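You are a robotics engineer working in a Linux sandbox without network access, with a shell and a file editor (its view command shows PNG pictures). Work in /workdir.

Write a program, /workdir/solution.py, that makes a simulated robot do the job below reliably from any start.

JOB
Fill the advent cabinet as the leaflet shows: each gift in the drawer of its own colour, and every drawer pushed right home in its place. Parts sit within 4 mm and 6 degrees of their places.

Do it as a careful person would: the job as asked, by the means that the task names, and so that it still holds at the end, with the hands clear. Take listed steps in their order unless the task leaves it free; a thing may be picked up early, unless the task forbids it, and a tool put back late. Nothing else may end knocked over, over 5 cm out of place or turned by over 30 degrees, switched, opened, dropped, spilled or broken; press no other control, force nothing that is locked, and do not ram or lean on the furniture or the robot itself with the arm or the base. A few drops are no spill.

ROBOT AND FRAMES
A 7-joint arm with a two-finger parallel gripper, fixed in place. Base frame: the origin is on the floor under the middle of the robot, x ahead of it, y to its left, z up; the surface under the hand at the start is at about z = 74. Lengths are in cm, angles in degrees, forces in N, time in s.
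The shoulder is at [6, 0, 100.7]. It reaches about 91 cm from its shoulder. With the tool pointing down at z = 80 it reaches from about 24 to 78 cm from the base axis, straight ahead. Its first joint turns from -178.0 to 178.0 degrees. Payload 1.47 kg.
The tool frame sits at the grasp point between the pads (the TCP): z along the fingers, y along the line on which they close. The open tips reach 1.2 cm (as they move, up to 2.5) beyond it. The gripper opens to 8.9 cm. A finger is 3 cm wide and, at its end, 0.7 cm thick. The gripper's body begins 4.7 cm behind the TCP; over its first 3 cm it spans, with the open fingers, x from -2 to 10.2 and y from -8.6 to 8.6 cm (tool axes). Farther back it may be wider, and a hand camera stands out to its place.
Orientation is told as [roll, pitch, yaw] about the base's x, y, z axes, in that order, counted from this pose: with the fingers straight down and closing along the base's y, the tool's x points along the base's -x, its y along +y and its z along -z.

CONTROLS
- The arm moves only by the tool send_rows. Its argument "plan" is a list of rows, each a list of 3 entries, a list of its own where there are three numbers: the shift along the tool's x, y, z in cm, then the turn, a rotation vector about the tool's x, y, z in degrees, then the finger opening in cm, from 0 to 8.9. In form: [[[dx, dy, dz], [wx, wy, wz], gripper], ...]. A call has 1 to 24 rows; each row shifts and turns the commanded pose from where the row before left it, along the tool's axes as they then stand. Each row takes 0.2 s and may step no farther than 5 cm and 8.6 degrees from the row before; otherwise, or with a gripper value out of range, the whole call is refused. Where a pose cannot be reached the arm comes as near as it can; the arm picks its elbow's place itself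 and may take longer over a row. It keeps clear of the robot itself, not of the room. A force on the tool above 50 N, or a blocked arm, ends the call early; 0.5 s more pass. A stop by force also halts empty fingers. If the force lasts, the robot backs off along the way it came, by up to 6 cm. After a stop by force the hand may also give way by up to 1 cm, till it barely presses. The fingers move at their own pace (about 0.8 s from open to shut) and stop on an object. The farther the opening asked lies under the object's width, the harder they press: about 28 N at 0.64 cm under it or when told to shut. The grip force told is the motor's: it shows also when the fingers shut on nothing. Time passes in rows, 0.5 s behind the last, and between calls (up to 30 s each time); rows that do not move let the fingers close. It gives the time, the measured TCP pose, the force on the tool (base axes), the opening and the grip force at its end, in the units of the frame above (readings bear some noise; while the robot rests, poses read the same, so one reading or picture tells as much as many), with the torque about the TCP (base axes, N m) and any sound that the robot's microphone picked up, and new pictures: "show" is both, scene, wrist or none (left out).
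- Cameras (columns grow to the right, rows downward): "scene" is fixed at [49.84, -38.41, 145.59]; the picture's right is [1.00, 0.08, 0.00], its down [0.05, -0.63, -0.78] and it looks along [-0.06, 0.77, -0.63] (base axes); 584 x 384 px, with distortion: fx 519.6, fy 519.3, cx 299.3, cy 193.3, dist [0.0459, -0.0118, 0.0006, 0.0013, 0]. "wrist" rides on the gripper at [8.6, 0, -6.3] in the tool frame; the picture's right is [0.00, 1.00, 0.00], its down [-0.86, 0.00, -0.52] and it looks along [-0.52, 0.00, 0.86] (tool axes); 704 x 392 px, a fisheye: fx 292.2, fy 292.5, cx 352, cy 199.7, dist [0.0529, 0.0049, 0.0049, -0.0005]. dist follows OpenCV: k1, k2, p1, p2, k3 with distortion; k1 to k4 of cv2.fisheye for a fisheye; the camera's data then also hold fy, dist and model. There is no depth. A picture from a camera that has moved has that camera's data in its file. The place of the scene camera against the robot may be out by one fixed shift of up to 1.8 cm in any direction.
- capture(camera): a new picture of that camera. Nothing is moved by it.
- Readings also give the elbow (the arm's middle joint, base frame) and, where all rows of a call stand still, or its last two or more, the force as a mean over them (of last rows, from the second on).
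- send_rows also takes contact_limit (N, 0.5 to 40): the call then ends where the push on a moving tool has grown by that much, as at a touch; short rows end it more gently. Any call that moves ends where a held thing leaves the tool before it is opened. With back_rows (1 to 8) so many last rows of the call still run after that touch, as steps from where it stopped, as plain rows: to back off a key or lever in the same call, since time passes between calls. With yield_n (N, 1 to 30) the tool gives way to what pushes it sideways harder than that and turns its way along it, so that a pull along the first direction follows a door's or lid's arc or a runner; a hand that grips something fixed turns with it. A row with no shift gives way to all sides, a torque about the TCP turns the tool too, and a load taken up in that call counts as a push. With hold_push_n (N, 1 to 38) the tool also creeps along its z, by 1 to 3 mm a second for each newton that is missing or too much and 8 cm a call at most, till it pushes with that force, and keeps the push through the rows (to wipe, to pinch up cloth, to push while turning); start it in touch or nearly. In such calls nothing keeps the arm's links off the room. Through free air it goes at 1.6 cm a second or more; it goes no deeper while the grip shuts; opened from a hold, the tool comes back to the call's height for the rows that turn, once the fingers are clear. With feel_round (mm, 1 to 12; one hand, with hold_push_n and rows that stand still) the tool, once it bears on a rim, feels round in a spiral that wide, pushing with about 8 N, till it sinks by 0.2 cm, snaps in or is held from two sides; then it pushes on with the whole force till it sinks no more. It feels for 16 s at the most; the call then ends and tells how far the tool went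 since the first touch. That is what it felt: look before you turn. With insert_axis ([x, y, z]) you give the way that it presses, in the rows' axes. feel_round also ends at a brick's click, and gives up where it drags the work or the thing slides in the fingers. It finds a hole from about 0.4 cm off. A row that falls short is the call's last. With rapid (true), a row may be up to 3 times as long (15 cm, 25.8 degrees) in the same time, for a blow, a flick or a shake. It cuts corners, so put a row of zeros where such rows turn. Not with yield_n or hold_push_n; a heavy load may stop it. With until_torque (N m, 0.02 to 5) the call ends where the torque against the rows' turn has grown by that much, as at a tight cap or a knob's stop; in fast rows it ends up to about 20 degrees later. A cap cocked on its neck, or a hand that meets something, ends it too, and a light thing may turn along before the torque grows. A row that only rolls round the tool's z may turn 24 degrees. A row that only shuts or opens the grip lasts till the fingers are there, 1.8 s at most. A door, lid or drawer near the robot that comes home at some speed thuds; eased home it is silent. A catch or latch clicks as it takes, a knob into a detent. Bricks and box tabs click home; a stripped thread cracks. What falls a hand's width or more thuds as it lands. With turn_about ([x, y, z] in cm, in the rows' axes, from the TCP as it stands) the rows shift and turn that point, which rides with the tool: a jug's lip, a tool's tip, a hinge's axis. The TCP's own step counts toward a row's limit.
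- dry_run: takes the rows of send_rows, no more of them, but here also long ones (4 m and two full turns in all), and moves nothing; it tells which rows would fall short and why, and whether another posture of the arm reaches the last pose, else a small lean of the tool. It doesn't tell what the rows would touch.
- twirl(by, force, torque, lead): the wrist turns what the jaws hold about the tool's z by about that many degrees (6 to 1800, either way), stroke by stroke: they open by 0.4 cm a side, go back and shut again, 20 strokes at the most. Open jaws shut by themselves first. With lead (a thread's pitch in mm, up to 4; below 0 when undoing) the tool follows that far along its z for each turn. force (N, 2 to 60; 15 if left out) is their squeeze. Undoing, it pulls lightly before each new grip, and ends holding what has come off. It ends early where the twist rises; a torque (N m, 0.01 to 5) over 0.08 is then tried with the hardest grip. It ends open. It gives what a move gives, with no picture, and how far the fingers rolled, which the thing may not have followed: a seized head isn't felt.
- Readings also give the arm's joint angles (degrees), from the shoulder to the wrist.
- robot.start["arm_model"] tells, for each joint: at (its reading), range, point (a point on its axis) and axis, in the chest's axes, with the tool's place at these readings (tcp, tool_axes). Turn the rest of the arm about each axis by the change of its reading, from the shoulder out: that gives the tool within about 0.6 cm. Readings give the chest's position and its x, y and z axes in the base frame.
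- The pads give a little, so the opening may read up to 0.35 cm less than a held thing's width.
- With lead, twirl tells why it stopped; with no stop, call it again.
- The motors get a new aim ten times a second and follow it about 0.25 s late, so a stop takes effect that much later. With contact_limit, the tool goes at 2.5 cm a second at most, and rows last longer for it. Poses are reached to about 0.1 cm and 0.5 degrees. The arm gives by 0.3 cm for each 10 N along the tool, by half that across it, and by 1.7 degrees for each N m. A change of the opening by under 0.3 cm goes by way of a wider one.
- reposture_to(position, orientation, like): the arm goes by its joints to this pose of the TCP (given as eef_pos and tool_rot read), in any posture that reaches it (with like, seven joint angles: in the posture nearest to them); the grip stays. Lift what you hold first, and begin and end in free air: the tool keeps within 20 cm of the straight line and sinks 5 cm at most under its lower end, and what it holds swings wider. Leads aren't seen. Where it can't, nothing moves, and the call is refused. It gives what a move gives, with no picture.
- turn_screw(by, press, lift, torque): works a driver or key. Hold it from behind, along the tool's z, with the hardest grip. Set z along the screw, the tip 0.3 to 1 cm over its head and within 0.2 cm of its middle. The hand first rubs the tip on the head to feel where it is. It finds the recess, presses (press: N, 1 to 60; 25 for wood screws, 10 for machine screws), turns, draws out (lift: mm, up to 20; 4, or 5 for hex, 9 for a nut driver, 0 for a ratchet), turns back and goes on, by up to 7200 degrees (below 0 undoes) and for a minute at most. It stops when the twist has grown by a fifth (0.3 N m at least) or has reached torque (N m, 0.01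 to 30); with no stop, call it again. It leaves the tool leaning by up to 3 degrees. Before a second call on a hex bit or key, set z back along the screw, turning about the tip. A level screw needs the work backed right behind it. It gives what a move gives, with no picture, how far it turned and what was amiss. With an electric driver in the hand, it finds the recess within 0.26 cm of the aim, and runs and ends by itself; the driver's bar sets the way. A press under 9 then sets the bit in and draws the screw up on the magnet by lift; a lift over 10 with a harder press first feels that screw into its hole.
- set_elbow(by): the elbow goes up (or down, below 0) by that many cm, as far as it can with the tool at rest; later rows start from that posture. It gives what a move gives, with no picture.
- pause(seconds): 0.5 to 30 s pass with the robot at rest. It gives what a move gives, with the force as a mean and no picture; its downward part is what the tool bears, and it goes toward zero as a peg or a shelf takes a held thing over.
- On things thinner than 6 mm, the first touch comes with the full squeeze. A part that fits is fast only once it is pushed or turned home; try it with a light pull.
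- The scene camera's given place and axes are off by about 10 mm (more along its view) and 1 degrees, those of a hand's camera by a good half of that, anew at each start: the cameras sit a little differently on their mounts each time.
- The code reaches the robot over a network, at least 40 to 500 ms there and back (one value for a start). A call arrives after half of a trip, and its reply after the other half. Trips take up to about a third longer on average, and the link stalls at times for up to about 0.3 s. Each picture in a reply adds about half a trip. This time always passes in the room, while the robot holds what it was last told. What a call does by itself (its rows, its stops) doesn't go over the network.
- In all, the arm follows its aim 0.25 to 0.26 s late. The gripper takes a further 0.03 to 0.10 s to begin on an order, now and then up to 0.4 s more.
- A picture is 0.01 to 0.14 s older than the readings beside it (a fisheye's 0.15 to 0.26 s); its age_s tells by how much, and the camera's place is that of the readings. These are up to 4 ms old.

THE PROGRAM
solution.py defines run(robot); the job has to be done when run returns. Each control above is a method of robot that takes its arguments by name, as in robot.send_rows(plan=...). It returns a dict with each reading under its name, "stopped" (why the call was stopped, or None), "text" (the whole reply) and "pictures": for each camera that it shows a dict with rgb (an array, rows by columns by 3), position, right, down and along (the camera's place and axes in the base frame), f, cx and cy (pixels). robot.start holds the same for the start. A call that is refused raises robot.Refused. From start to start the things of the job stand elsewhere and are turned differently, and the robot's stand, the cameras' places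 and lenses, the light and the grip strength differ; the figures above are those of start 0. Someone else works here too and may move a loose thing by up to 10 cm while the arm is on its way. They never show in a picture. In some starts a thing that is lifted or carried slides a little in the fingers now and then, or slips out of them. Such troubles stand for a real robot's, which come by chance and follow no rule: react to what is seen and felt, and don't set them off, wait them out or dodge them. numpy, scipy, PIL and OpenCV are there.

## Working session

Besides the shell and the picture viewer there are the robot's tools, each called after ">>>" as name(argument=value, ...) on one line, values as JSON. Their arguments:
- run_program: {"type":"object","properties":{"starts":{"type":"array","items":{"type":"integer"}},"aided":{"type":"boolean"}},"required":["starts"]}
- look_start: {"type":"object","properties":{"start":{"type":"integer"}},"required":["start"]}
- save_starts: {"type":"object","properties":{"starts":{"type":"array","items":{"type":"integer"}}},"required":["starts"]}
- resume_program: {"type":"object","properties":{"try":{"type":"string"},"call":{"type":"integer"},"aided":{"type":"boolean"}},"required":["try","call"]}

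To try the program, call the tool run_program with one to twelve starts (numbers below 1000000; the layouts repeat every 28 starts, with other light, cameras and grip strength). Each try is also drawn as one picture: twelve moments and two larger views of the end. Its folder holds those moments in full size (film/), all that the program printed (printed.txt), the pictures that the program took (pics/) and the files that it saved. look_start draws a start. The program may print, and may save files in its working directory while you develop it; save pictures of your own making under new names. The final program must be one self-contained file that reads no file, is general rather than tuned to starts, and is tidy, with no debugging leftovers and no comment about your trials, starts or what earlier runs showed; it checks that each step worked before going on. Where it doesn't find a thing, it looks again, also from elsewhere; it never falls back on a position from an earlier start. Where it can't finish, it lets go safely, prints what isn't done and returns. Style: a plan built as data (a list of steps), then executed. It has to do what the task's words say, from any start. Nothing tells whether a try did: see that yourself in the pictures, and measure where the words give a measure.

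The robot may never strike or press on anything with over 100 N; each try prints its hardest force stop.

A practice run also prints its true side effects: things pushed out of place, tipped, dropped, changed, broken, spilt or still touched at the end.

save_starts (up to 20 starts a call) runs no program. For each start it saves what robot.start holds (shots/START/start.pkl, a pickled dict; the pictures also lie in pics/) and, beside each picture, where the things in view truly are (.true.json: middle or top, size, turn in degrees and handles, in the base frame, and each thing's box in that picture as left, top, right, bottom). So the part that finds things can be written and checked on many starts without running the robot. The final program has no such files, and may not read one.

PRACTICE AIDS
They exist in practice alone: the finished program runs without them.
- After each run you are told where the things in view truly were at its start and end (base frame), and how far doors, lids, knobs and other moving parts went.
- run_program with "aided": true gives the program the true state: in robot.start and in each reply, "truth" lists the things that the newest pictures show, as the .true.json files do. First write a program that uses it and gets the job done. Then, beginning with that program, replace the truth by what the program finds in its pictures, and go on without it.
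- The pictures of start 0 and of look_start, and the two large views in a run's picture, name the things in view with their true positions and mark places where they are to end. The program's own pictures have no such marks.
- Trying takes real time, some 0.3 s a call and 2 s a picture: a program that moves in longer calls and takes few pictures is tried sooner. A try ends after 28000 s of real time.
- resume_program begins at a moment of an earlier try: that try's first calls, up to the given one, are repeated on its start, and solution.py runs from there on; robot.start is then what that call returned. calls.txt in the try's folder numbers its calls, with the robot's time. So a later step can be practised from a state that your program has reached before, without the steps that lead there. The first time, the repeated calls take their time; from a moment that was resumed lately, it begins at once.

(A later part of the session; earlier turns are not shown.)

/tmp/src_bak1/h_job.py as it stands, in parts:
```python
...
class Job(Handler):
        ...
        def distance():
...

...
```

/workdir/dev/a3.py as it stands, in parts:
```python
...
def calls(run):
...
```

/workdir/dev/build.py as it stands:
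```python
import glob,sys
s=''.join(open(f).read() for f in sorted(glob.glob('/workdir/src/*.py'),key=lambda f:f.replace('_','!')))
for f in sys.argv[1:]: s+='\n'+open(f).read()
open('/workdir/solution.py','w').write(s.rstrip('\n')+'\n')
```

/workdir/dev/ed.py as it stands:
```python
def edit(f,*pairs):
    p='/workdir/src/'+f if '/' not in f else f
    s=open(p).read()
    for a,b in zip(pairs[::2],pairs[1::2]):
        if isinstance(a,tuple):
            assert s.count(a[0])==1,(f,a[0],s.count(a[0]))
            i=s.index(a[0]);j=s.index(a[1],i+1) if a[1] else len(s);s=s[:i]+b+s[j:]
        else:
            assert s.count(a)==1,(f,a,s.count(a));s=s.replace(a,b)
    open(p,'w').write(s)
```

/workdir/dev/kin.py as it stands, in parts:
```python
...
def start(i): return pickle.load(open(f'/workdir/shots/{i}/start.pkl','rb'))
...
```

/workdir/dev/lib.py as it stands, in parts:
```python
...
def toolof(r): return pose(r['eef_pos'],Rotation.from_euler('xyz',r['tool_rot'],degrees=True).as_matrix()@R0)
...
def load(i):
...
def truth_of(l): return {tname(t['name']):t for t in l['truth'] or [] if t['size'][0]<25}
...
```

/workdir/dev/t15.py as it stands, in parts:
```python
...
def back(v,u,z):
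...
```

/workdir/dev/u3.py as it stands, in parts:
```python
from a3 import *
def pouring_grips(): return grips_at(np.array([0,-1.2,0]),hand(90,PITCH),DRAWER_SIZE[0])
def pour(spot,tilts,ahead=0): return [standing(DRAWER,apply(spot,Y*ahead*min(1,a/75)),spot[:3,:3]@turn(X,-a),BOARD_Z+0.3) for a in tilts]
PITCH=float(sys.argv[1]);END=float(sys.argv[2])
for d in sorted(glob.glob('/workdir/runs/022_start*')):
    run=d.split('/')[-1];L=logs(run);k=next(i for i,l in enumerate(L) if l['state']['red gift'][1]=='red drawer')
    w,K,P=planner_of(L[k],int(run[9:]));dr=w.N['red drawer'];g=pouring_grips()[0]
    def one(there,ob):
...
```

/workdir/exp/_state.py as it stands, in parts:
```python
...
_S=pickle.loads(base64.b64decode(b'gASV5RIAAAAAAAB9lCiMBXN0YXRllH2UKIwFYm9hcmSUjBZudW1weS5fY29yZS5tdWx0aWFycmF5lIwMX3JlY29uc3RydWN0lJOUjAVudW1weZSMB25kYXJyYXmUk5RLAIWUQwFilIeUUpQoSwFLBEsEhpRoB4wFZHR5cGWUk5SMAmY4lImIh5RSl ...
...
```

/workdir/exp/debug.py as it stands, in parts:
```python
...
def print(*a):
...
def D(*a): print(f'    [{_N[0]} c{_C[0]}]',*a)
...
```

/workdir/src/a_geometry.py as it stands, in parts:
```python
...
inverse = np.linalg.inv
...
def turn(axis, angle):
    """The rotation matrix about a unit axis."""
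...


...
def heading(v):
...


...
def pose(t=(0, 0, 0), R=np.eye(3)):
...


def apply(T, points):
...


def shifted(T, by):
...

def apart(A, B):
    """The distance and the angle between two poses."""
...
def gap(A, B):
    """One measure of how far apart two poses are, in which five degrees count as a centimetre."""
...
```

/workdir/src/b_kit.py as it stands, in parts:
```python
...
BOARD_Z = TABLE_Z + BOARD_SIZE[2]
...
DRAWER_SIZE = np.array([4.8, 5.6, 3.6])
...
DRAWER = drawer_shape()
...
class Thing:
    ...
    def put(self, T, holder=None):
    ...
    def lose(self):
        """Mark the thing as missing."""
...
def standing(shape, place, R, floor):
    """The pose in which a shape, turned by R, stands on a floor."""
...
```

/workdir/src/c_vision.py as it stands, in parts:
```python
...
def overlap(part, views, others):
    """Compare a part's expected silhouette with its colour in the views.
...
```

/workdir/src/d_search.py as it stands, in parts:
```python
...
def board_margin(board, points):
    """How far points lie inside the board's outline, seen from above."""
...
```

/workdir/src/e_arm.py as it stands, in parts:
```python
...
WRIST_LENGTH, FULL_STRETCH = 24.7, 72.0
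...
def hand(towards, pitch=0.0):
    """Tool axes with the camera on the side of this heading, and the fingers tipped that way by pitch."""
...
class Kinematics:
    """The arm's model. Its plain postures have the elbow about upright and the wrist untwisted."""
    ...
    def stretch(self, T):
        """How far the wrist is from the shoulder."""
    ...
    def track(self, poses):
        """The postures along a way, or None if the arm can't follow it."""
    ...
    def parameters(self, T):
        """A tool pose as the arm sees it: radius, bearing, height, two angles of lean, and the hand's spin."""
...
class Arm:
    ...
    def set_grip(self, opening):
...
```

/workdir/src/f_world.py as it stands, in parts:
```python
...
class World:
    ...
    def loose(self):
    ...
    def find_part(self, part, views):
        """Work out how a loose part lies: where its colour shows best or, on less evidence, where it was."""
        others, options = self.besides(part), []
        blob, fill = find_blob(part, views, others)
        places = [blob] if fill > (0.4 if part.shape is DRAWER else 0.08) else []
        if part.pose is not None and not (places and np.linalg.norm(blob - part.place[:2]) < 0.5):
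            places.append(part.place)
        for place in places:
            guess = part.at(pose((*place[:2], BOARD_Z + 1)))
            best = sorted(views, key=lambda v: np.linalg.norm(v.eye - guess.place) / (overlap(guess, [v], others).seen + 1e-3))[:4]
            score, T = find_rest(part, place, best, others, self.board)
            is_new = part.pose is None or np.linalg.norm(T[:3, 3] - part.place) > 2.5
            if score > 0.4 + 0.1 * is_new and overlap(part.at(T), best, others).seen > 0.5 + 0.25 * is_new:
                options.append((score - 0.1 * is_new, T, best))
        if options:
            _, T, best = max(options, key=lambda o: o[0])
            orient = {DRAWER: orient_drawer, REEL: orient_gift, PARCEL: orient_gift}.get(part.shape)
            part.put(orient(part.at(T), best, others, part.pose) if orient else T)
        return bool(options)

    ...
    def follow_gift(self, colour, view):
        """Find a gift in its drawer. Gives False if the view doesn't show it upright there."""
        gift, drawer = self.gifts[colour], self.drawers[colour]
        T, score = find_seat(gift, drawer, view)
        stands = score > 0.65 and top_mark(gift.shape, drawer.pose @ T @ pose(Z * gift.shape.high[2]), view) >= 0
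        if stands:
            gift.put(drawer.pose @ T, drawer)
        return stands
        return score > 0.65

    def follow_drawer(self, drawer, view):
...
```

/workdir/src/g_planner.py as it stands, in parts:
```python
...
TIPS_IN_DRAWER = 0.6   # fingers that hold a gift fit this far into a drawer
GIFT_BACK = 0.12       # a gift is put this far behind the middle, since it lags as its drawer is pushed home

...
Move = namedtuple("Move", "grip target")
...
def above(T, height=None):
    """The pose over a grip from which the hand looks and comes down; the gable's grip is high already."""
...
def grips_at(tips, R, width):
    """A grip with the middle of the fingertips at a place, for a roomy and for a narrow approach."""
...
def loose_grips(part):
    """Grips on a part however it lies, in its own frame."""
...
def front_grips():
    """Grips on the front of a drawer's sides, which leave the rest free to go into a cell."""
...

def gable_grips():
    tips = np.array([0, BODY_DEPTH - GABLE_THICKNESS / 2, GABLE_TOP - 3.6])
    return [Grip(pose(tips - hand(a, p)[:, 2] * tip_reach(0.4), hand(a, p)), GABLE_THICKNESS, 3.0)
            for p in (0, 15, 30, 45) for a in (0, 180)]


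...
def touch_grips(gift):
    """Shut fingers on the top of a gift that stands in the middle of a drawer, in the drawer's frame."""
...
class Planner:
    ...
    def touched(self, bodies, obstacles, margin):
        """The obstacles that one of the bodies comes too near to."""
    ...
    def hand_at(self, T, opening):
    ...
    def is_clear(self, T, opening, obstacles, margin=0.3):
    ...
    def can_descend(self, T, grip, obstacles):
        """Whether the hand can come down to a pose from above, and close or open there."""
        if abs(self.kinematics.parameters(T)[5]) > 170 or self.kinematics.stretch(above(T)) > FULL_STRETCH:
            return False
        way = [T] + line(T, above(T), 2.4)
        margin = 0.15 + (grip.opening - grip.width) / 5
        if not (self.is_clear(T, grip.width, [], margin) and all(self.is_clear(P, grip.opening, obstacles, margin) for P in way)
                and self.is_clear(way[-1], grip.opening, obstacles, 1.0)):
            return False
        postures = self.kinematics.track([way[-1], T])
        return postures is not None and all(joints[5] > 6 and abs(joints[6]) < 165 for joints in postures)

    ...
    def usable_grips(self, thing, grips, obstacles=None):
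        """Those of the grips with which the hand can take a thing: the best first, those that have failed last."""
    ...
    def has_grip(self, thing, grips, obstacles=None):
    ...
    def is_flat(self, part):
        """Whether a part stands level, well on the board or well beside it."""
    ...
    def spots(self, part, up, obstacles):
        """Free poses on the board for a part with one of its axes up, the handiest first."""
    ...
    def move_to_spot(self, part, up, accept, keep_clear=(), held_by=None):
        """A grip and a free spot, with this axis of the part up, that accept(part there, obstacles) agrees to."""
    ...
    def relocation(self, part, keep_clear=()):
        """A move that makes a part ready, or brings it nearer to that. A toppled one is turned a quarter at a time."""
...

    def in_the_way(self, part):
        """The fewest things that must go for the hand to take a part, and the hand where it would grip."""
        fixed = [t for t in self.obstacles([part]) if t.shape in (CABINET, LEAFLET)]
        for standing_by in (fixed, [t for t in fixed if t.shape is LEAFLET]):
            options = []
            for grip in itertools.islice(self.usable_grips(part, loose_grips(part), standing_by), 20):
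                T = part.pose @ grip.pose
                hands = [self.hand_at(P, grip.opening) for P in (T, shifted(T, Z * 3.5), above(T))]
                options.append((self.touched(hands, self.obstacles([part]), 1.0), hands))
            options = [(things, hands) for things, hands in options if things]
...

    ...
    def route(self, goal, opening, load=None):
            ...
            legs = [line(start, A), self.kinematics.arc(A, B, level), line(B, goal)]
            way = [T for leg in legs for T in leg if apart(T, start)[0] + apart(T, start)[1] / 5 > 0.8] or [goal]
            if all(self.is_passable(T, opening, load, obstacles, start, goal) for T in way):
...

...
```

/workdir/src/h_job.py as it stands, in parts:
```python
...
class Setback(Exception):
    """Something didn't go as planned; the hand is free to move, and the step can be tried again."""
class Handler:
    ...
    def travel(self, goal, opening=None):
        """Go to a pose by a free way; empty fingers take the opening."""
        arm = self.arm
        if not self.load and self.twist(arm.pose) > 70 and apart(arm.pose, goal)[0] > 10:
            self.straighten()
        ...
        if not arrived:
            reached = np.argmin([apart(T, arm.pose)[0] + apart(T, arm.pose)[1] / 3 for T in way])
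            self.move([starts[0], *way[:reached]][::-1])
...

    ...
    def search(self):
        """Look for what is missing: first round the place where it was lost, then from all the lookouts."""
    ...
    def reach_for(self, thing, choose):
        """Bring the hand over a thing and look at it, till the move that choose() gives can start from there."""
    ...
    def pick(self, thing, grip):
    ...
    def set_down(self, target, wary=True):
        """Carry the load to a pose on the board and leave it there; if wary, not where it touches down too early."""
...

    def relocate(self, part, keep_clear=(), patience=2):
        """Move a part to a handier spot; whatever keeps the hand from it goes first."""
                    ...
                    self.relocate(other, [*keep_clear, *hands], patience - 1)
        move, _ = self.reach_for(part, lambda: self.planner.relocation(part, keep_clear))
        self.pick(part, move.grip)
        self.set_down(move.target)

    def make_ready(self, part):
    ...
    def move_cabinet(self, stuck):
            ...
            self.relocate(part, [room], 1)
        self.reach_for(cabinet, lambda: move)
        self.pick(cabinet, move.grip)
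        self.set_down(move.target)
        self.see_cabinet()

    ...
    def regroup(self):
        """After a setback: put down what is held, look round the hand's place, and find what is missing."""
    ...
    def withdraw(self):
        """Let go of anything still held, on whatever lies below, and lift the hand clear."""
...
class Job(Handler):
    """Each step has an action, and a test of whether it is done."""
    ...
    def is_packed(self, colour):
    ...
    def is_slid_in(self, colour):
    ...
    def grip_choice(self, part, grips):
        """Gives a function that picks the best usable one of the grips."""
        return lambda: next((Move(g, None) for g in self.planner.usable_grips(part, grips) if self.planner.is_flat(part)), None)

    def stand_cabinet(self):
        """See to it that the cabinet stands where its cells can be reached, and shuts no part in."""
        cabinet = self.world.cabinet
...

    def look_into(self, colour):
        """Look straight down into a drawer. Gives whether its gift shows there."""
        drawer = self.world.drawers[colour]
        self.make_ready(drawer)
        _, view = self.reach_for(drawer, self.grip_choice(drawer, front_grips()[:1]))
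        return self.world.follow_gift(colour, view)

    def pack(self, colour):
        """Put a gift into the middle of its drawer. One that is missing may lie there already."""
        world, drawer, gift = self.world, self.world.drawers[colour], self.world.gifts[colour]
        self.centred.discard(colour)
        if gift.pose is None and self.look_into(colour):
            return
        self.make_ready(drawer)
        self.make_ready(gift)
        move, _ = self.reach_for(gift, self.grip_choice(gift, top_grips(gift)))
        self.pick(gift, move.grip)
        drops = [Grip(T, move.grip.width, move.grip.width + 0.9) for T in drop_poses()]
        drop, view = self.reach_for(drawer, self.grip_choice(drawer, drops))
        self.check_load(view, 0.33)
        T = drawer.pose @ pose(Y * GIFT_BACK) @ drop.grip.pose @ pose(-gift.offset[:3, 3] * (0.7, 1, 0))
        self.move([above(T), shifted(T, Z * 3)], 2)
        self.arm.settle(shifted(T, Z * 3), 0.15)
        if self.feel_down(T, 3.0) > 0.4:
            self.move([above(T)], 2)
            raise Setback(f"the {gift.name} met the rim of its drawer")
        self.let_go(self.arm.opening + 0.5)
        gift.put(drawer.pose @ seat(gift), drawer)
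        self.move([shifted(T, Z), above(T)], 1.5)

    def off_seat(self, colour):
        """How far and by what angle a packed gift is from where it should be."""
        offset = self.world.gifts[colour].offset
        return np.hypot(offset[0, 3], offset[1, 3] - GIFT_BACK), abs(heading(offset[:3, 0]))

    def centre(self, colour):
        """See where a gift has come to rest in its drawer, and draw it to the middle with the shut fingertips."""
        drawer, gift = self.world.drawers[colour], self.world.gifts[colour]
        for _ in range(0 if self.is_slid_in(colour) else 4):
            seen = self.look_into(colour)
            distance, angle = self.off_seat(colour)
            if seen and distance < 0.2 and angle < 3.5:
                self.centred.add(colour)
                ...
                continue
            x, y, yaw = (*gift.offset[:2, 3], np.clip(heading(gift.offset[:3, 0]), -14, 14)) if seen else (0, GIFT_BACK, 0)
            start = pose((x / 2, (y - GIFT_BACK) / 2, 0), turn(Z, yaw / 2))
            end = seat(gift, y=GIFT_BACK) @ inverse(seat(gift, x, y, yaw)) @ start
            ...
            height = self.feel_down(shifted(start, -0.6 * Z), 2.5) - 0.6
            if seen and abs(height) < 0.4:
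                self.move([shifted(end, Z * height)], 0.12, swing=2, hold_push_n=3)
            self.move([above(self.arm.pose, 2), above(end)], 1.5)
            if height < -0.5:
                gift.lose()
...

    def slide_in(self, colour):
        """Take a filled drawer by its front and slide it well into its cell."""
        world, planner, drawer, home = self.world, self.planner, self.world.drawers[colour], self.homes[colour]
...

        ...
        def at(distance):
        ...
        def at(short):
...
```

```bash
cd /workdir/dev; cat > e1.py <<'E'
from ed import edit
edit('f_world.py','''        return stands
        return score > 0.65
''','''        return stands
''','''            if score > 0.4 + 0.1 * is_new and overlap(part.at(T), best, others).seen > 0.5 + 0.25 * is_new:
''','''            boxed = any(t.shape is DRAWER and DRAWER.hull.distance(apply(inverse(t.pose), T[:3, 3])) < -0.5 for t in others)
            if score > 0.4 + 0.1 * is_new and overlap(part.at(T), best, others).seen > 0.5 + 0.25 * is_new and not boxed:
''')
edit('g_planner.py','''GIFT_BACK = 0.12 ''','''POURING_TILTS = (60, 75, 90, 100, 107, 113)
GIFT_BACK = 0.12 ''','''def gable_grips():''','''def pouring_grips():
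    """Grips on a drawer from low in front, from which the hand can swing over and tip it out backward."""
    return grips_at(np.array([0, -1.2, 0]), hand(90, 60), DRAWER_SIZE[0])


def gable_grips():''','''        if abs(self.kinematics.parameters(T)[5]) > 170 or self.kinematics.stretch(above(T)) > FULL_STRETCH:
''','''        if T[2, 2] > 0 or abs(self.kinematics.parameters(T)[5]) > 170 or self.kinematics.stretch(above(T)) > FULL_STRETCH:
''','''    def in_the_way(self, part):''','''    def pouring_way(self, drawer, grip):
        """The hand's poses as it tips a drawer out just over a free spot, and where that is. None if there is none."""
        obstacles = self.obstacles([drawer])
        taken = obstacles + [drawer, self.hand_at(drawer.pose @ grip.pose, grip.opening)]
        for spot in self.spots(drawer, Z, taken):
            room = [drawer.at(spot @ pose(Y * behind)) for behind in (0, 4)]
            if board_margin(self.world.board, room[1].place) > 3 and not self.touched(room, taken, 1.5):
                way = [standing(DRAWER, spot[:3, 3], spot[:3, :3] @ turn(X, -tilt), BOARD_Z + 0.3) @ grip.pose
                       for tilt in POURING_TILTS]
                way.insert(0, above(way[0], 3))
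                if all(self.is_clear(T, grip.width, obstacles) for T in way[::-1]) and self.kinematics.track(way):
                    return way, room[1].place
        return None, None

    def in_the_way(self, part):''','''if apart(T, start)[0] + apart(T, start)[1] / 5 > 0.8]''','''if gap(T, start) > 0.8]''')
edit('h_job.py','''apart(arm.pose, goal)[0] > 10:''','''gap(arm.pose, goal) > 10:''',
'''np.argmin([apart(T, arm.pose)[0] + apart(T, arm.pose)[1] / 3 for T in way])''','''np.argmin([gap(T, arm.pose) for T in way])''',
'''        move, _ = self.reach_for(part, lambda: self.planner.relocation(part, keep_clear))
        self.pick(part, move.grip)
        self.set_down(move.target)
''','''        self.carry(part, lambda: self.planner.relocation(part, keep_clear))
''','''    def relocate(self, part, keep_clear=(), patience=2):''','''    def carry(self, thing, choose):
        """Make the move that choose() gives."""
        move, _ = self.reach_for(thing, choose)
        self.pick(thing, move.grip)
        self.set_down(move.target)

    def relocate(self, part, keep_clear=(), patience=2):''','''        self.reach_for(cabinet, lambda: move)
        self.pick(cabinet, move.grip)
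        self.set_down(move.target)
''','''        self.carry(cabinet, lambda: move)
''','''        return lambda: next((Move(g, None) for g in self.planner.usable_grips(part, grips) if self.planner.is_flat(part)), None)
''','''        return lambda: next((Move(g, None) for g in self.planner.usable_grips(part, grips * self.planner.is_flat(part))), None)
''',('''    def look_into(self, colour):''','''        self.make_ready(drawer)
        self.make_ready(gift)'''),'''    def look_into(self, colour):
        """Look straight down into a drawer for its gift. One that doesn't stand where it was put counts as dropped."""
        drawer, gift = self.world.drawers[colour], self.world.gifts[colour]
        self.make_ready(drawer)
        _, view = self.reach_for(drawer, self.grip_choice(drawer, front_grips()[:1]))
        if not self.world.follow_gift(colour, view) and gift.is_packed:
            gift.lose()
            self.given_up.add(gift)
            raise Setback(f"the {gift.name} doesn't stand in its drawer")

    def feel_into(self, drawer, gift):
        """Whether the shut fingertips meet something of a gift's size in a drawer."""
        self.make_ready(drawer)
        move, _ = self.reach_for(drawer, self.grip_choice(drawer, touch_grips(gift)))
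        T = shifted(drawer.pose @ move.grip.pose, -0.6 * Z)
        self.travel(above(T, 3), 0)
        is_empty = self.move([T], 0.17, contact_limit=2.5)
        self.move([above(T, 3), above(T)], 1.5)
        return not is_empty

    def tip_out(self, drawer):
        """Empty a drawer with its rim just over the board, and put it back. Gives the place where it was emptied."""
        planner, grips = self.planner, pouring_grips()

        def can_be_taken(there, obstacles):
            return planner.has_grip(there, grips, obstacles)

        if not can_be_taken(drawer, None):
            self.carry(drawer, lambda: planner.move_to_spot(drawer, Z, can_be_taken))
        move, _ = self.reach_for(drawer, self.grip_choice(drawer, grips))
        start, (way, place) = drawer.pose, planner.pouring_way(drawer, move.grip)
        if way is None:
            raise Setback(f"there is no spot to empty the {drawer.name}")
        self.pick(drawer, move.grip)
        self.travel(way[0])
        self.move(way, 0.6, 2.6, contact_limit=6)
        self.move([shifted(T, Z * 4) for T in way[:0:-1]], 0.6, 4)
        self.set_down(start)
        return place

    def retrieve(self, gift):
        """Find a dropped gift. If it isn't on the table, feel for it in the drawers nearby and tip it out."""
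        self.given_up.discard(gift)
        self.search()
        if gift.pose is None and gift.lost_at is not None:
            distances = {d: np.linalg.norm(d.place - gift.lost_at) - 8 * (d.colour == gift.colour)
                         for d in self.world.loose() if d.shape is DRAWER and not self.is_packed(d.colour)}
            for drawer in sorted(distances, key=distances.get):
                if distances[drawer] < 25 and self.feel_into(drawer, gift):
                    gift.lost_at = self.tip_out(drawer)
                    break

    def pack(self, colour):
        """Put a gift into the middle of its drawer. One that is missing may stand there already."""
        drawer, gift = self.world.drawers[colour], self.world.gifts[colour]
        self.centred.discard(colour)
        if gift.pose is None:
            self.look_into(colour)
            if gift.is_packed:
                return
            self.retrieve(gift)
''','''        T = drawer.pose @ pose(Y * GIFT_BACK) @ drop.grip.pose @ pose(-gift.offset[:3, 3] * (0.7, 1, 0))
''','''        T = drawer.pose @ pose(Y * GIFT_BACK) @ drop.grip.pose
        T = T @ pose((-0.7 * gift.offset[0, 3], -np.clip(gift.offset[1, 3], -0.18, 0.18), 0))
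''','''            seen = self.look_into(colour)
''','''            self.look_into(colour)
''','if seen and distance < 0.2','if distance < 0.2',
'''            x, y, yaw = (*gift.offset[:2, 3], np.clip(heading(gift.offset[:3, 0]), -14, 14)) if seen else (0, GIFT_BACK, 0)
''','''            x, y, yaw = *gift.offset[:2, 3], np.clip(heading(gift.offset[:3, 0]), -14, 14)
''','if seen and abs(height) < 0.4','if abs(height) < 0.4',
('''            if height < -0.5:''','''
    def slide_in('''),'')
E
python e1.py; cat mkres.py; cat ../exp/flip.py; sed -n '/def centre(/,/def slide_in/p' ../src/h_job.py
```

```text
# writes exp/_state.py : world state + arm model as of picture k of a run, for resumed experiments
from lib import *
import base64
run,k=sys.argv[1],int(sys.argv[2]);l=logs(run)[k];s=pickle.load(open('/workdir/shots/%d/start.pkl'%(int(run.split('start')[1])%28),'rb'))
d=dict(state=l['state'],mount=view_of(l).camera.mount,error=l.get('error'),gain=l['gain'],start={k:s[k] for k in ('arm_model','chest position')})
open('/workdir/exp/_state.py','w').write('import pickle,base64\n_S=pickle.loads(base64.b64decode(%r))\n'%base64.b64encode(pickle.dumps(d))+'''
def resumed(robot):
    robot.start.update(_S['start']);j=Job(robot);w=j.world;N={t.name:t for t in w.things}
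    for n,(T,h) in _S['state'].items(): N[n].put(T)
    for n,(T,h) in _S['state'].items():
        if h and h!='arm': N[n].put(T,N[h])
    w.camera.gain=_S['gain'];w.camera.mount=_S['mount'];j.stand=w.cabinet.pose;j.arm.grip=j.arm.opening
    return j
def tr(j,name):
    for t in j.arm.reading['truth']:
        n=t['name']
        if n==name or name.endswith('gift') and n.split()[0]==name.split()[0] and 'drawer' not in n:
            R=turn(Z,t['yaw']);return pose(np.array(t['centre'])+(R@Y*.9 if 'drawer' in n else 0),R),t.get('tilt')
    return None,None
def rel(j,c):
    (d,a),(g,b)=tr(j,c+' drawer'),tr(j,c+' gift')
    if d is None or g is None: return 'unseen'
    r=inverse(d)@g;return '%s yaw %.0f tilts %s %s d %s'%(r[:3,3].round(2),heading(r[:3,0]),a,b,d[:3,3].round(2))
''')

def run(robot):
    j=Job(robot);w=j.world;j.survey()
    for c in ('blue','orange','red'):
        g=w.gifts[c]
        try:
            if g.tilt<45: g.put(g.pose@pose(R=turn(X,180)))
            j.make_ready(g);D('flipped',c)
            for a,p,h in ((0,0,7),(60,0,7),(-60,0,7),(-110,0,7),(20,25,7),(0,15,12)):
                P=above(pose(g.place+Z*2,hand(j.kinematics.polar(g.place)[1]+a,p)),h)
                if j.way_to(P,4.2): j.travel(P,4.2);w.find(g,[w.picture()])
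        except Setback as e:
            print('  setback',c,e);j.regroup()
    j.withdraw()
    def centre(self, colour):
        """See where a gift has come to rest in its drawer, and draw it to the middle with the shut fingertips."""
        drawer, gift = self.world.drawers[colour], self.world.gifts[colour]
        for _ in range(0 if self.is_slid_in(colour) else 4):
            self.look_into(colour)
            distance, angle = self.off_seat(colour)
            if distance < 0.2 and angle < 3.5:
                self.centred.add(colour)
                return
            grip = next(self.planner.usable_grips(drawer, touch_grips(gift)), None)
            if grip is None:
                self.relocate(drawer)
                continue
            x, y, yaw = *gift.offset[:2, 3], np.clip(heading(gift.offset[:3, 0]), -14, 14)
            start = pose((x / 2, (y - GIFT_BACK) / 2, 0), turn(Z, yaw / 2))
            end = seat(gift, y=GIFT_BACK) @ inverse(seat(gift, x, y, yaw)) @ start
            start, end = (drawer.pose @ T @ grip.pose for T in (start, end))
            self.travel(above(start, 3), 0)
            height = self.feel_down(shifted(start, -0.6 * Z), 2.5) - 0.6
            if abs(height) < 0.4:
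                self.move([shifted(end, Z * height)], 0.12, swing=2, hold_push_n=3)
            self.move([above(self.arm.pose, 2), above(end)], 1.5)

    def slide_in(self, colour):
```

```bash
cd /workdir/dev; cat > e1.py <<'E'
from ed import edit
edit('h_job.py',('''        return lambda: next((Move(g, None)''','''
    def stand_cabinet('''),'''        def choose():
            usable = self.planner.usable_grips(part, grips) if self.planner.is_flat(part) else ()
            return next((Move(grip, None) for grip in usable), None)

        return choose
''')
E
python e1.py; cat > ../exp/resume.py <<'E'

_init=Job.__init__
def _restore(j,robot):
    robot.start.update(_S['start']);_init(j,robot);w=j.world;N={t.name:t for t in w.things}
    for n,(T,h) in _S['state'].items(): N[n].put(T)
    for n,(T,h) in _S['state'].items():
        if h and h!='arm': N[n].put(T,N[h])
        if T is None: N[n].lost_at=j.arm.pose[:3,3]*(1,1,0)+(0,0,80);j.given_up.add(N[n])
    w.camera.gain=_S['gain'];w.camera.mount=_S['mount'];j.stand=w.cabinet.pose;j.arm.grip=j.arm.opening
    j.centred={c for c in w.gifts if j.is_slid_in(c)}
Job.__init__=_restore
E
python mkres.py 022_start37 81; cd ..; python dev/build.py exp/_state.py exp/resume.py exp/debug.py; sed -n 450,456p runs/022_start37/calls.txt | cut -c1-150; python -c "import solution"
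```

```text
450 1019.0 s send_rows
451 1021.6 s send_rows
452 1024.7 s send_rows
453 1025.5 s send_rows
454 1029.6 s send_rows
455 1031.0 s send_rows
456 1032.0 s send_rows
```

>>> resume_program(try="022_start37", call=453, aided=true)

```text
start 37: the program ran to its end; ended at 1244 s after 109 calls; force stops 0; side effects: none; picture: runs/023_start37/film.png
truly, at the start (base frame, cm): advent cabinet middle [54.8, 29.3, 83.5], turned -45.0 degrees; red drawer middle [38.6, 37.9, 76.7], turned -45.0 degrees; red ribbon reel middle [47.9, 25.2, 75.8], turned -72.0 degrees; green drawer middle [54.2, 4.0, 76.7], turned -45.0 degrees; green ink cube middle [53.2, 19.2, 75.8], turned -55.0 degrees; yellow drawer middle [69.5, 7.0, 76.7], turned -45.0 degrees; yellow glitter pot middle [41.8, 24.4, 75.9], turned 71.0 degrees; blue drawer middle [25.5, 46.7, 76.3], turned -40.0 degrees; blue tiny parcel middle [45.5, 18.1, 75.8], turned 134.0 degrees; pink drawer middle [58.9, -7.8, 76.7], turned -42.0 degrees; pink ink cube middle [72.7, -4.3, 74.9], turned -153.0 degrees; teal drawer middle [32.5, 44.1, 76.7], turned -45.0 degrees; teal glitter pot middle [35.2, 61.6, 75.0], turned -63.0 degrees; orange drawer middle [24.5, 33.4, 76.7], turned -122.0 degrees; orange tiny parcel middle [24.1, 23.5, 75.5], turned 108.0 degrees; purple drawer middle [63.4, 13.2, 76.7], turned -45.0 degrees
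truly, at the end (base frame, cm): advent cabinet middle [54.9, 29.4, 83.5], turned -44.0 degrees; red drawer middle [47.9, 33.7, 84.5], turned -44.0 degrees; green drawer middle [51.7, 30.0, 84.5], turned -44.0 degrees; yellow drawer middle [55.5, 26.3, 84.5], turned -44.0 degrees; blue drawer middle [59.4, 22.5, 84.5], turned -45.0 degrees; pink drawer middle [47.9, 33.7, 80.3], turned -44.0 degrees; teal drawer middle [51.8, 30.0, 80.3], turned -44.0 degrees; orange drawer middle [55.6, 26.2, 80.3], turned -44.0 degrees; purple drawer middle [59.3, 22.5, 80.3], turned -44.0 degrees; black project board middle [47.7, 22.3, 74.4], turned -45.0 degrees
The cabinet is filled.
```

```bash
cd /workdir/dev; grep -v "NOT FOUND" ../runs/023_start37/out.txt | cut -c1-170; cat > u7.py <<'E'
from a3 import *
C=calls(sys.argv[1]);col=sys.argv[2];K=Kinematics(pickle.load(open('/workdir/shots/2/start.pkl','rb')))
for i,c in enumerate(C):
    if 'tip_out' in c['by'] or 'feel_into' in c['by']:
        t=truth_of(c);f=lambda n:(t[n]['centre'],t[n]['tilt']) if n in t else None
        print(i,'%.0f'%c['t'],c['by'][-4:-2],K.parameters(toolof(c)).round(),np.round(c['joint angles']).astype(int)[2:],f(col+' drawer'),f(col+' gift'))
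E
python u7.py 023_start37 purple | cut -c1-200
```

```text
put the purple gift into its drawer
    [0 c2] seat purple gift [ 0.07 -0.16] 0 sc 0.98
centre the purple gift
    [1 c4] seat purple gift [ 0.04 -0.16] 0 sc 0.97
    [1 c7] t1032 row 10: touch  F [-0.3  0.1 -0.3] q  feel_down
    [2 c12] seat purple gift [-0.06  0.01] 0 sc 0.98
slide the purple drawer into its cell
    [3 c14] seat purple gift [-0.06  0.01] 0 sc 0.98
    [3 c19] picked purple drawer op 4.81 of 4.80 [ 54.   8.  80.  18. -24.  36.]
    [4 c20] load purple drawer 0.01 0.0 [2.36 0.06 2.92]
    [5 c22] cab [-0.01 -0.02] 0.14 sup 0.82
    [5 c22] load purple drawer 0.00 0.0 [2.36 0.06 2.92]
    [5 c22] seat purple gift [-0.06 -0.02] 0 sc 0.88
    [5 c25] cell True [-0.57 -0.13  0.  ] q [  1.  18.  22. 132.  54.   7. -77.]
push the purple drawer home
    [5 c31] t1074 row 11: touch  F [-0.2 -0.2  0.3] q  push_home
    [6 c33] cab [-0.01 -0.01] -0.06 sup 0.81
    [6 c33] home purple drawer True -0.06 0.79
check the cabinet
    [7 c36] cab [0.04 0.  ] -0.14 sup 0.84
    [7 c36] home red drawer True -0.06 0.86
    [7 c36] home green drawer True -0.07 0.89
    [7 c36] home pink drawer True -0.05 0.82
    [7 c36] home teal drawer True -0.02 0.92
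    [8 c38] cab [-0.01 -0.03] 0.03 sup 0.84
    [8 c38] home yellow drawer True -0.07 0.99
    [8 c38] home blue drawer True -0.09 0.89
    [8 c38] home orange drawer False -0.04 0.00
  the orange drawer isn't in its cell
    [8 c40] reposture
slide the orange drawer into its cell
    [13 c53] reposture
    [14 c54] seat orange gift [0.48 1.25] 3 sc 0.23
  the orange gift doesn't stand in its drawer
    [15 c58] find orange gift [30.17 37.82 75.81] tilt 0 [0.71 0.   0.02 1.  ]
put the orange gift into its drawer
    [16 c65] picked orange gift op 2.21 of 2.22 [ 45.  58.  80.   0.  -0. -39.]
    [17 c67] load orange gift 0.05 0.0 [-0.02  0.08  2.63]
centre the orange gift
    [17 c75] reposture
    [18 c76] seat orange gift [0.06 0.11] 3 sc 0.88
slide the orange drawer into its cell
    [18 c78] reposture
    [19 c79] seat orange gift [0.06 0.11] 3 sc 0.89
    [19 c83] picked orange drawer op 4.82 of 4.80 [  28.   73.   79.  -19.   24. -143.]
    [20 c84] load orange drawer 0.02 0.0 [2.4  0.06 2.87]
    [21 c88] cab [0.   0.04] -0.00 sup 0.88
    [21 c88] load orange drawer 0.15 0.0 [2.37 0.06 3.02]
    [21 c88] seat orange gift [0.03 0.05] 3 sc 0.76
    [21 c91] cell True [-1.3  -2.39 -1.69] q [ 158.  -19. -135.  142.   -4.   -3.  -24.]
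push the orange drawer home
    [21 c97] t1221 row 11: touch  F [-0.4  0.2 -0.8] q  push_home
    [22 c99] cab [0.01 0.01] 0.01 sup 0.87
    [22 c99] home orange drawer True -0.06 0.98
check the cabinet
    [23 c102] cab [ 0.   -0.01] -0.03 sup 0.86
    [23 c102] home red drawer True -0.08 0.83
    [23 c102] home green drawer True -0.08 0.84
    [23 c102] home pink drawer True -0.06 0.77
    [23 c102] home teal drawer True -0.04 0.88
    [23 c105] reposture
    [24 c107] cab [-0.01 -0.02] 0.06 sup 0.82
    [24 c107] home yellow drawer True -0.08 0.99
    [24 c107] home blue drawer True -0.10 0.84
    [24 c107] home orange drawer True -0.02 0.88
    [24 c107] home purple drawer True -0.02 0.75
The cabinet is filled.
    [24 c109] real 1083 cpu 18
```

```bash
cd /workdir; cat > exp/tip.py <<'E'

def run(robot):
    j=Job(robot);w=j.world;P=j.planner
    def attempt(f,*a):
        for _ in range(4):
            try: return f(*a) or True
            except Setback as e:
                print('  setback',e)
                try: j.regroup()
                except Setback as e: print('  setback2',e)
    attempt(j.survey);attempt(j.stand_cabinet)
    k=int(abs(robot.start['eef_pos'][0]*100))%3
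    cases=[[('red','red',Y),('green','pink',Z)],[('yellow','yellow',Y),('purple','purple',Y)],[('teal','orange',Y),('blue','blue',Y)]]
    for c,into,up in cases[k]+cases[(k+1)%3][:1]:
        g,d=w.gifts[c],w.drawers[into]
        def spoil():
            j.make_ready(d)
            if up is Y and g.tilt<45: j.carry(g,lambda:P.move_to_spot(g,Y,lambda t,o:P.has_grip(t,[x for x in loose_grips(t) if (t.pose@x.pose)[2,2]<-.99],o)))
            m,_=j.reach_for(g,lambda:next((Move(x,None) for x in P.usable_grips(g,[x for x in loose_grips(g) if (g.pose@x.pose)[2,2]<-.9])),None))
            j.pick(g,m.grip)
            T=pose(d.place+Z*3.6+j.arm.pose[:3,3]-g.place,j.arm.pose[:3,:3]);j.travel(T);j.arm.set_grip(j.arm.opening+1);j.load=None
            g.put(g.pose);g.lose();j.move([above(T)]);D('dropped',c,'into',into)
        if attempt(spoil):
            j.regroup();attempt(lambda:j.is_packed(c) or j.pack(c));D('packed',c,j.is_packed(c))
    j.withdraw()
E
python dev/build.py exp/tip.py exp/debug.py; python - <<'E'
import pickle
for i in range(12): print(i,int(abs(pickle.load(open(f'/workdir/shots/{i}/start.pkl','rb'))['eef_pos'][0]*100))%3,end='; ')
E
```

```text
0 0; 1 2; 2 1; 3 0; 4 1; 5 1; 6 0; 7 0; 8 1; 9 0; 10 0; 11 2; 
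```

>>> run_program(starts=[9,4,11,2], aided=true)

```text
start 9: the program ran to its end; ended at 635 s after 215 calls; force stops 0; side effects: none; picture: runs/024_start9/film.png
truly, at the start (base frame, cm): advent cabinet middle [54.8, 29.3, 83.5], turned -45.0 degrees; red drawer middle [38.6, 37.9, 76.7], turned -45.0 degrees; red ribbon reel middle [47.9, 25.2, 75.8], turned -72.0 degrees; green drawer middle [54.2, 4.0, 76.7], turned -45.0 degrees; green ink cube middle [53.2, 19.2, 75.8], turned -55.0 degrees; yellow drawer middle [69.5, 7.0, 76.7], turned -45.0 degrees; yellow glitter pot middle [41.8, 24.4, 75.9], turned 71.0 degrees; blue drawer middle [25.5, 46.7, 76.3], turned -40.0 degrees; blue tiny parcel middle [45.5, 18.1, 75.8], turned 134.0 degrees; pink drawer middle [58.9, -7.8, 76.7], turned -42.0 degrees; pink ink cube middle [72.7, -4.3, 74.9], turned -153.0 degrees; teal drawer middle [32.5, 44.1, 76.7], turned -45.0 degrees; teal glitter pot middle [35.2, 61.6, 75.0], turned -63.0 degrees; orange drawer middle [24.5, 33.4, 76.7], turned -122.0 degrees; orange tiny parcel middle [24.1, 23.5, 75.5], turned 108.0 degrees; purple drawer middle [63.4, 13.2, 76.7], turned -45.0 degrees
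truly, at the end (base frame, cm): advent cabinet middle [54.8, 29.3, 83.5], turned -45.0 degrees; red drawer middle [35.4, 35.4, 76.7], turned 1.0 degrees; red ribbon reel middle [47.9, 25.2, 75.8], turned -72.0 degrees; green drawer middle [54.3, 4.1, 76.7], turned -45.0 degrees; green ink cube middle [55.0, 4.6, 76.2], turned -45.0 degrees; yellow drawer middle [69.5, 7.0, 76.7], turned -45.0 degrees; yellow glitter pot middle [41.8, 24.4, 75.9], turned 71.0 degrees; blue drawer middle [25.5, 46.7, 76.3], turned -40.0 degrees; blue tiny parcel middle [45.5, 18.1, 75.8], turned 134.0 degrees; pink drawer middle [58.7, -7.7, 76.7], turned -41.0 degrees; pink ink cube middle [72.7, -4.3, 74.9], turned -153.0 degrees; teal drawer middle [32.5, 44.1, 76.7], turned -45.0 degrees; teal glitter pot middle [35.2, 61.6, 75.0], turned -63.0 degrees; orange drawer middle [24.6, 33.4, 76.7], turned -122.0 degrees; orange tiny parcel middle [24.1, 23.5, 75.5], turned 108.0 degrees; purple drawer middle [63.4, 13.2, 76.7], turned -45.0 degrees

start 4: the program ran to its end; ended at 128 s after 45 calls; force stops 0; side effects: none; picture: runs/024_start4/film.png
truly, at the start (base frame, cm): advent cabinet middle [33.7, 54.2, 83.5], turned 0.0 degrees; red drawer middle [16.2, 48.9, 76.7], turned 0.0 degrees; red ribbon reel middle [39.8, 63.6, 74.9], turned 165.0 degrees; green drawer middle [51.1, 35.8, 76.7], turned 0.0 degrees; green ink cube middle [21.6, 28.1, 75.3], turned 178.0 degrees; yellow drawer middle [63.7, 45.6, 76.7], turned -47.0 degrees; yellow glitter pot middle [5.6, 68.2, 75.0], turned -96.0 degrees; blue drawer middle [5.7, 39.2, 76.7], turned 63.0 degrees; blue tiny parcel middle [50.1, 42.2, 75.8], turned -102.0 degrees; pink drawer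 middle [64.8, 29.3, 76.7], turned -94.0 degrees; pink ink cube middle [56.2, 50.9, 75.8], turned 9.0 degrees; teal drawer middle [7.5, 49.0, 76.7], turned 0.0 degrees; teal glitter pot middle [33.7, 45.3, 75.9], turned 9.0 degrees; orange drawer middle [18.7, 37.6, 76.7], turned 18.0 degrees; orange tiny parcel middle [23.7, 44.7, 75.8], turned -167.0 degrees; purple drawer middle [51.2, 48.8, 76.7], turned 0.0 degrees
truly, at the end (base frame, cm): advent cabinet middle [33.7, 54.2, 83.5], turned 0.0 degrees; red drawer middle [16.2, 48.9, 76.7], turned 0.0 degrees; red ribbon reel middle [39.8, 63.6, 74.9], turned 165.0 degrees; green drawer middle [51.1, 35.8, 76.7], turned 0.0 degrees; green ink cube middle [21.6, 28.1, 75.3], turned 178.0 degrees; yellow drawer middle [40.5, 33.6, 76.7], turned -5.0 degrees; yellow glitter pot middle [5.6, 68.2, 75.0], turned -96.0 degrees; blue drawer middle [5.7, 39.2, 76.7], turned 63.0 degrees; blue tiny parcel middle [50.1, 42.2, 75.8], turned -102.0 degrees; pink drawer middle [64.8, 29.3, 76.7], turned -94.0 degrees; pink ink cube middle [56.2, 50.9, 75.8], turned 9.0 degrees; teal drawer middle [7.5, 49.0, 76.7], turned 0.0 degrees; teal glitter pot middle [33.7, 45.3, 75.9], turned 9.0 degrees; orange drawer middle [18.7, 37.6, 76.7], turned 18.0 degrees; orange tiny parcel middle [23.7, 44.7, 75.8], turned -167.0 degrees; purple drawer middle [51.2, 48.8, 76.7], turned 0.0 degrees

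start 11: the program ran to its end; ended at 1127 s after 380 calls; force stops 0; side effects: none; picture: runs/024_start11/film.png
truly, at the start (base frame, cm): advent cabinet middle [41.4, 61.7, 83.3], turned -89.0 degrees; red drawer middle [24.5, 66.2, 76.7], turned -45.0 degrees; red ribbon reel middle [29.0, 32.8, 75.5], turned -151.0 degrees; green drawer middle [37.0, 41.2, 76.7], turned -119.0 degrees; green ink cube middle [43.5, 21.7, 75.8], turned 60.0 degrees; yellow drawer middle [58.1, 39.3, 76.7], turned 156.0 degrees; yellow glitter pot middle [11.7, 67.5, 75.9], turned -63.0 degrees; blue drawer middle [2.6, 68.4, 76.2], turned -87.0 degrees; blue tiny parcel middle [8.6, 63.4, 75.8], turned -117.0 degrees; pink drawer middle [46.5, 28.6, 76.7], turned -51.0 degrees; pink ink cube middle [28.7, 72.3, 75.8], turned -138.0 degrees; teal drawer middle [22.7, 77.3, 76.7], turned -149.0 degrees; teal glitter pot middle [11.0, 47.7, 75.0], turned 49.0 degrees; orange drawer middle [15.5, 58.0, 76.7], turned -36.0 degrees; orange tiny parcel middle [18.5, 46.4, 75.8], turned 4.0 degrees; purple drawer middle [49.2, 45.2, 76.7], turned -83.0 degrees
truly, at the end (base frame, cm): advent cabinet middle [41.0, 57.9, 83.5], turned -45.0 degrees; red drawer middle [24.5, 66.2, 76.7], turned -45.0 degrees; red ribbon reel middle [29.0, 32.8, 75.5], turned -151.0 degrees; green drawer middle [37.0, 41.2, 76.7], turned -119.0 degrees; green ink cube middle [43.5, 21.7, 75.8], turned 60.0 degrees; yellow drawer middle [58.1, 39.3, 76.7], turned 156.0 degrees; yellow glitter pot middle [11.7, 67.5, 75.9], turned -63.0 degrees; blue drawer middle [38.3, 31.3, 76.7], turned -5.0 degrees; blue tiny parcel middle [38.3, 31.4, 76.4], turned -139.0 degrees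; pink drawer middle [46.5, 28.6, 76.7], turned -51.0 degrees; pink ink cube middle [28.7, 72.3, 75.8], turned -138.0 degrees; teal drawer middle [22.7, 77.3, 76.7], turned -149.0 degrees; teal glitter pot middle [11.0, 47.7, 75.0], turned 49.0 degrees; orange drawer middle [15.5, 58.0, 76.7], turned -36.0 degrees; orange tiny parcel middle [18.5, 46.4, 75.8], turned 4.0 degrees; purple drawer middle [26.9, 45.9, 76.7], turned 17.0 degrees

start 2: the program ran to its end; ended at 223 s after 82 calls; force stops 0; side effects: none; picture: runs/024_start2/film.png
truly, at the start (base frame, cm): advent cabinet middle [40.6, 50.5, 83.5], turned -45.0 degrees; red drawer middle [24.5, 59.1, 76.7], turned -45.0 degrees; red ribbon reel middle [21.1, 41.4, 75.8], turned 29.0 degrees; green drawer middle [38.7, 25.9, 76.7], turned 127.0 degrees; green ink cube middle [51.3, 52.2, 74.9], turned -145.0 degrees; yellow drawer middle [61.1, 25.7, 76.5], turned 91.0 degrees; yellow glitter pot middle [30.3, 44.5, 75.9], turned 72.0 degrees; blue drawer middle [7.5, 55.9, 76.7], turned 80.0 degrees; blue tiny parcel middle [35.1, 32.5, 75.8], turned -160.0 degrees; pink drawer middle [44.1, 17.9, 76.7], turned 179.0 degrees; pink ink cube middle [15.0, 39.1, 75.3], turned 46.0 degrees; teal drawer middle [18.3, 65.3, 76.7], turned -45.0 degrees; teal glitter pot middle [15.5, 71.1, 75.0], turned 5.0 degrees; orange drawer middle [18.2, 49.1, 76.7], turned 56.0 degrees; orange tiny parcel middle [39.7, 34.6, 75.8], turned 50.0 degrees; purple drawer middle [54.1, 35.7, 76.7], turned 134.0 degrees
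truly, at the end (base frame, cm): advent cabinet middle [39.3, 49.1, 83.5], turned -45.0 degrees; red drawer middle [24.5, 59.1, 76.7], turned -45.0 degrees; red ribbon reel middle [21.1, 41.4, 75.8], turned 29.0 degrees; green drawer middle [38.7, 25.9, 76.7], turned 127.0 degrees; green ink cube middle [51.3, 52.2, 74.9], turned -145.0 degrees; yellow drawer middle [50.7, 23.9, 76.7], turned -22.0 degrees; yellow glitter pot middle [30.3, 44.5, 75.9], turned 72.0 degrees; blue drawer middle [7.5, 55.9, 76.7], turned 80.0 degrees; blue tiny parcel middle [35.1, 32.5, 75.8], turned -160.0 degrees; pink drawer middle [44.1, 17.9, 76.7], turned 179.0 degrees; pink ink cube middle [15.0, 39.1, 75.3], turned 46.0 degrees; teal drawer middle [18.3, 65.3, 76.7], turned -45.0 degrees; teal glitter pot middle [15.5, 71.1, 75.0], turned 5.0 degrees; orange drawer middle [18.2, 49.1, 76.7], turned 56.0 degrees; orange tiny parcel middle [39.7, 34.6, 75.8], turned 50.0 degrees; purple drawer middle [53.5, 33.2, 76.7], turned -15.0 degrees
```

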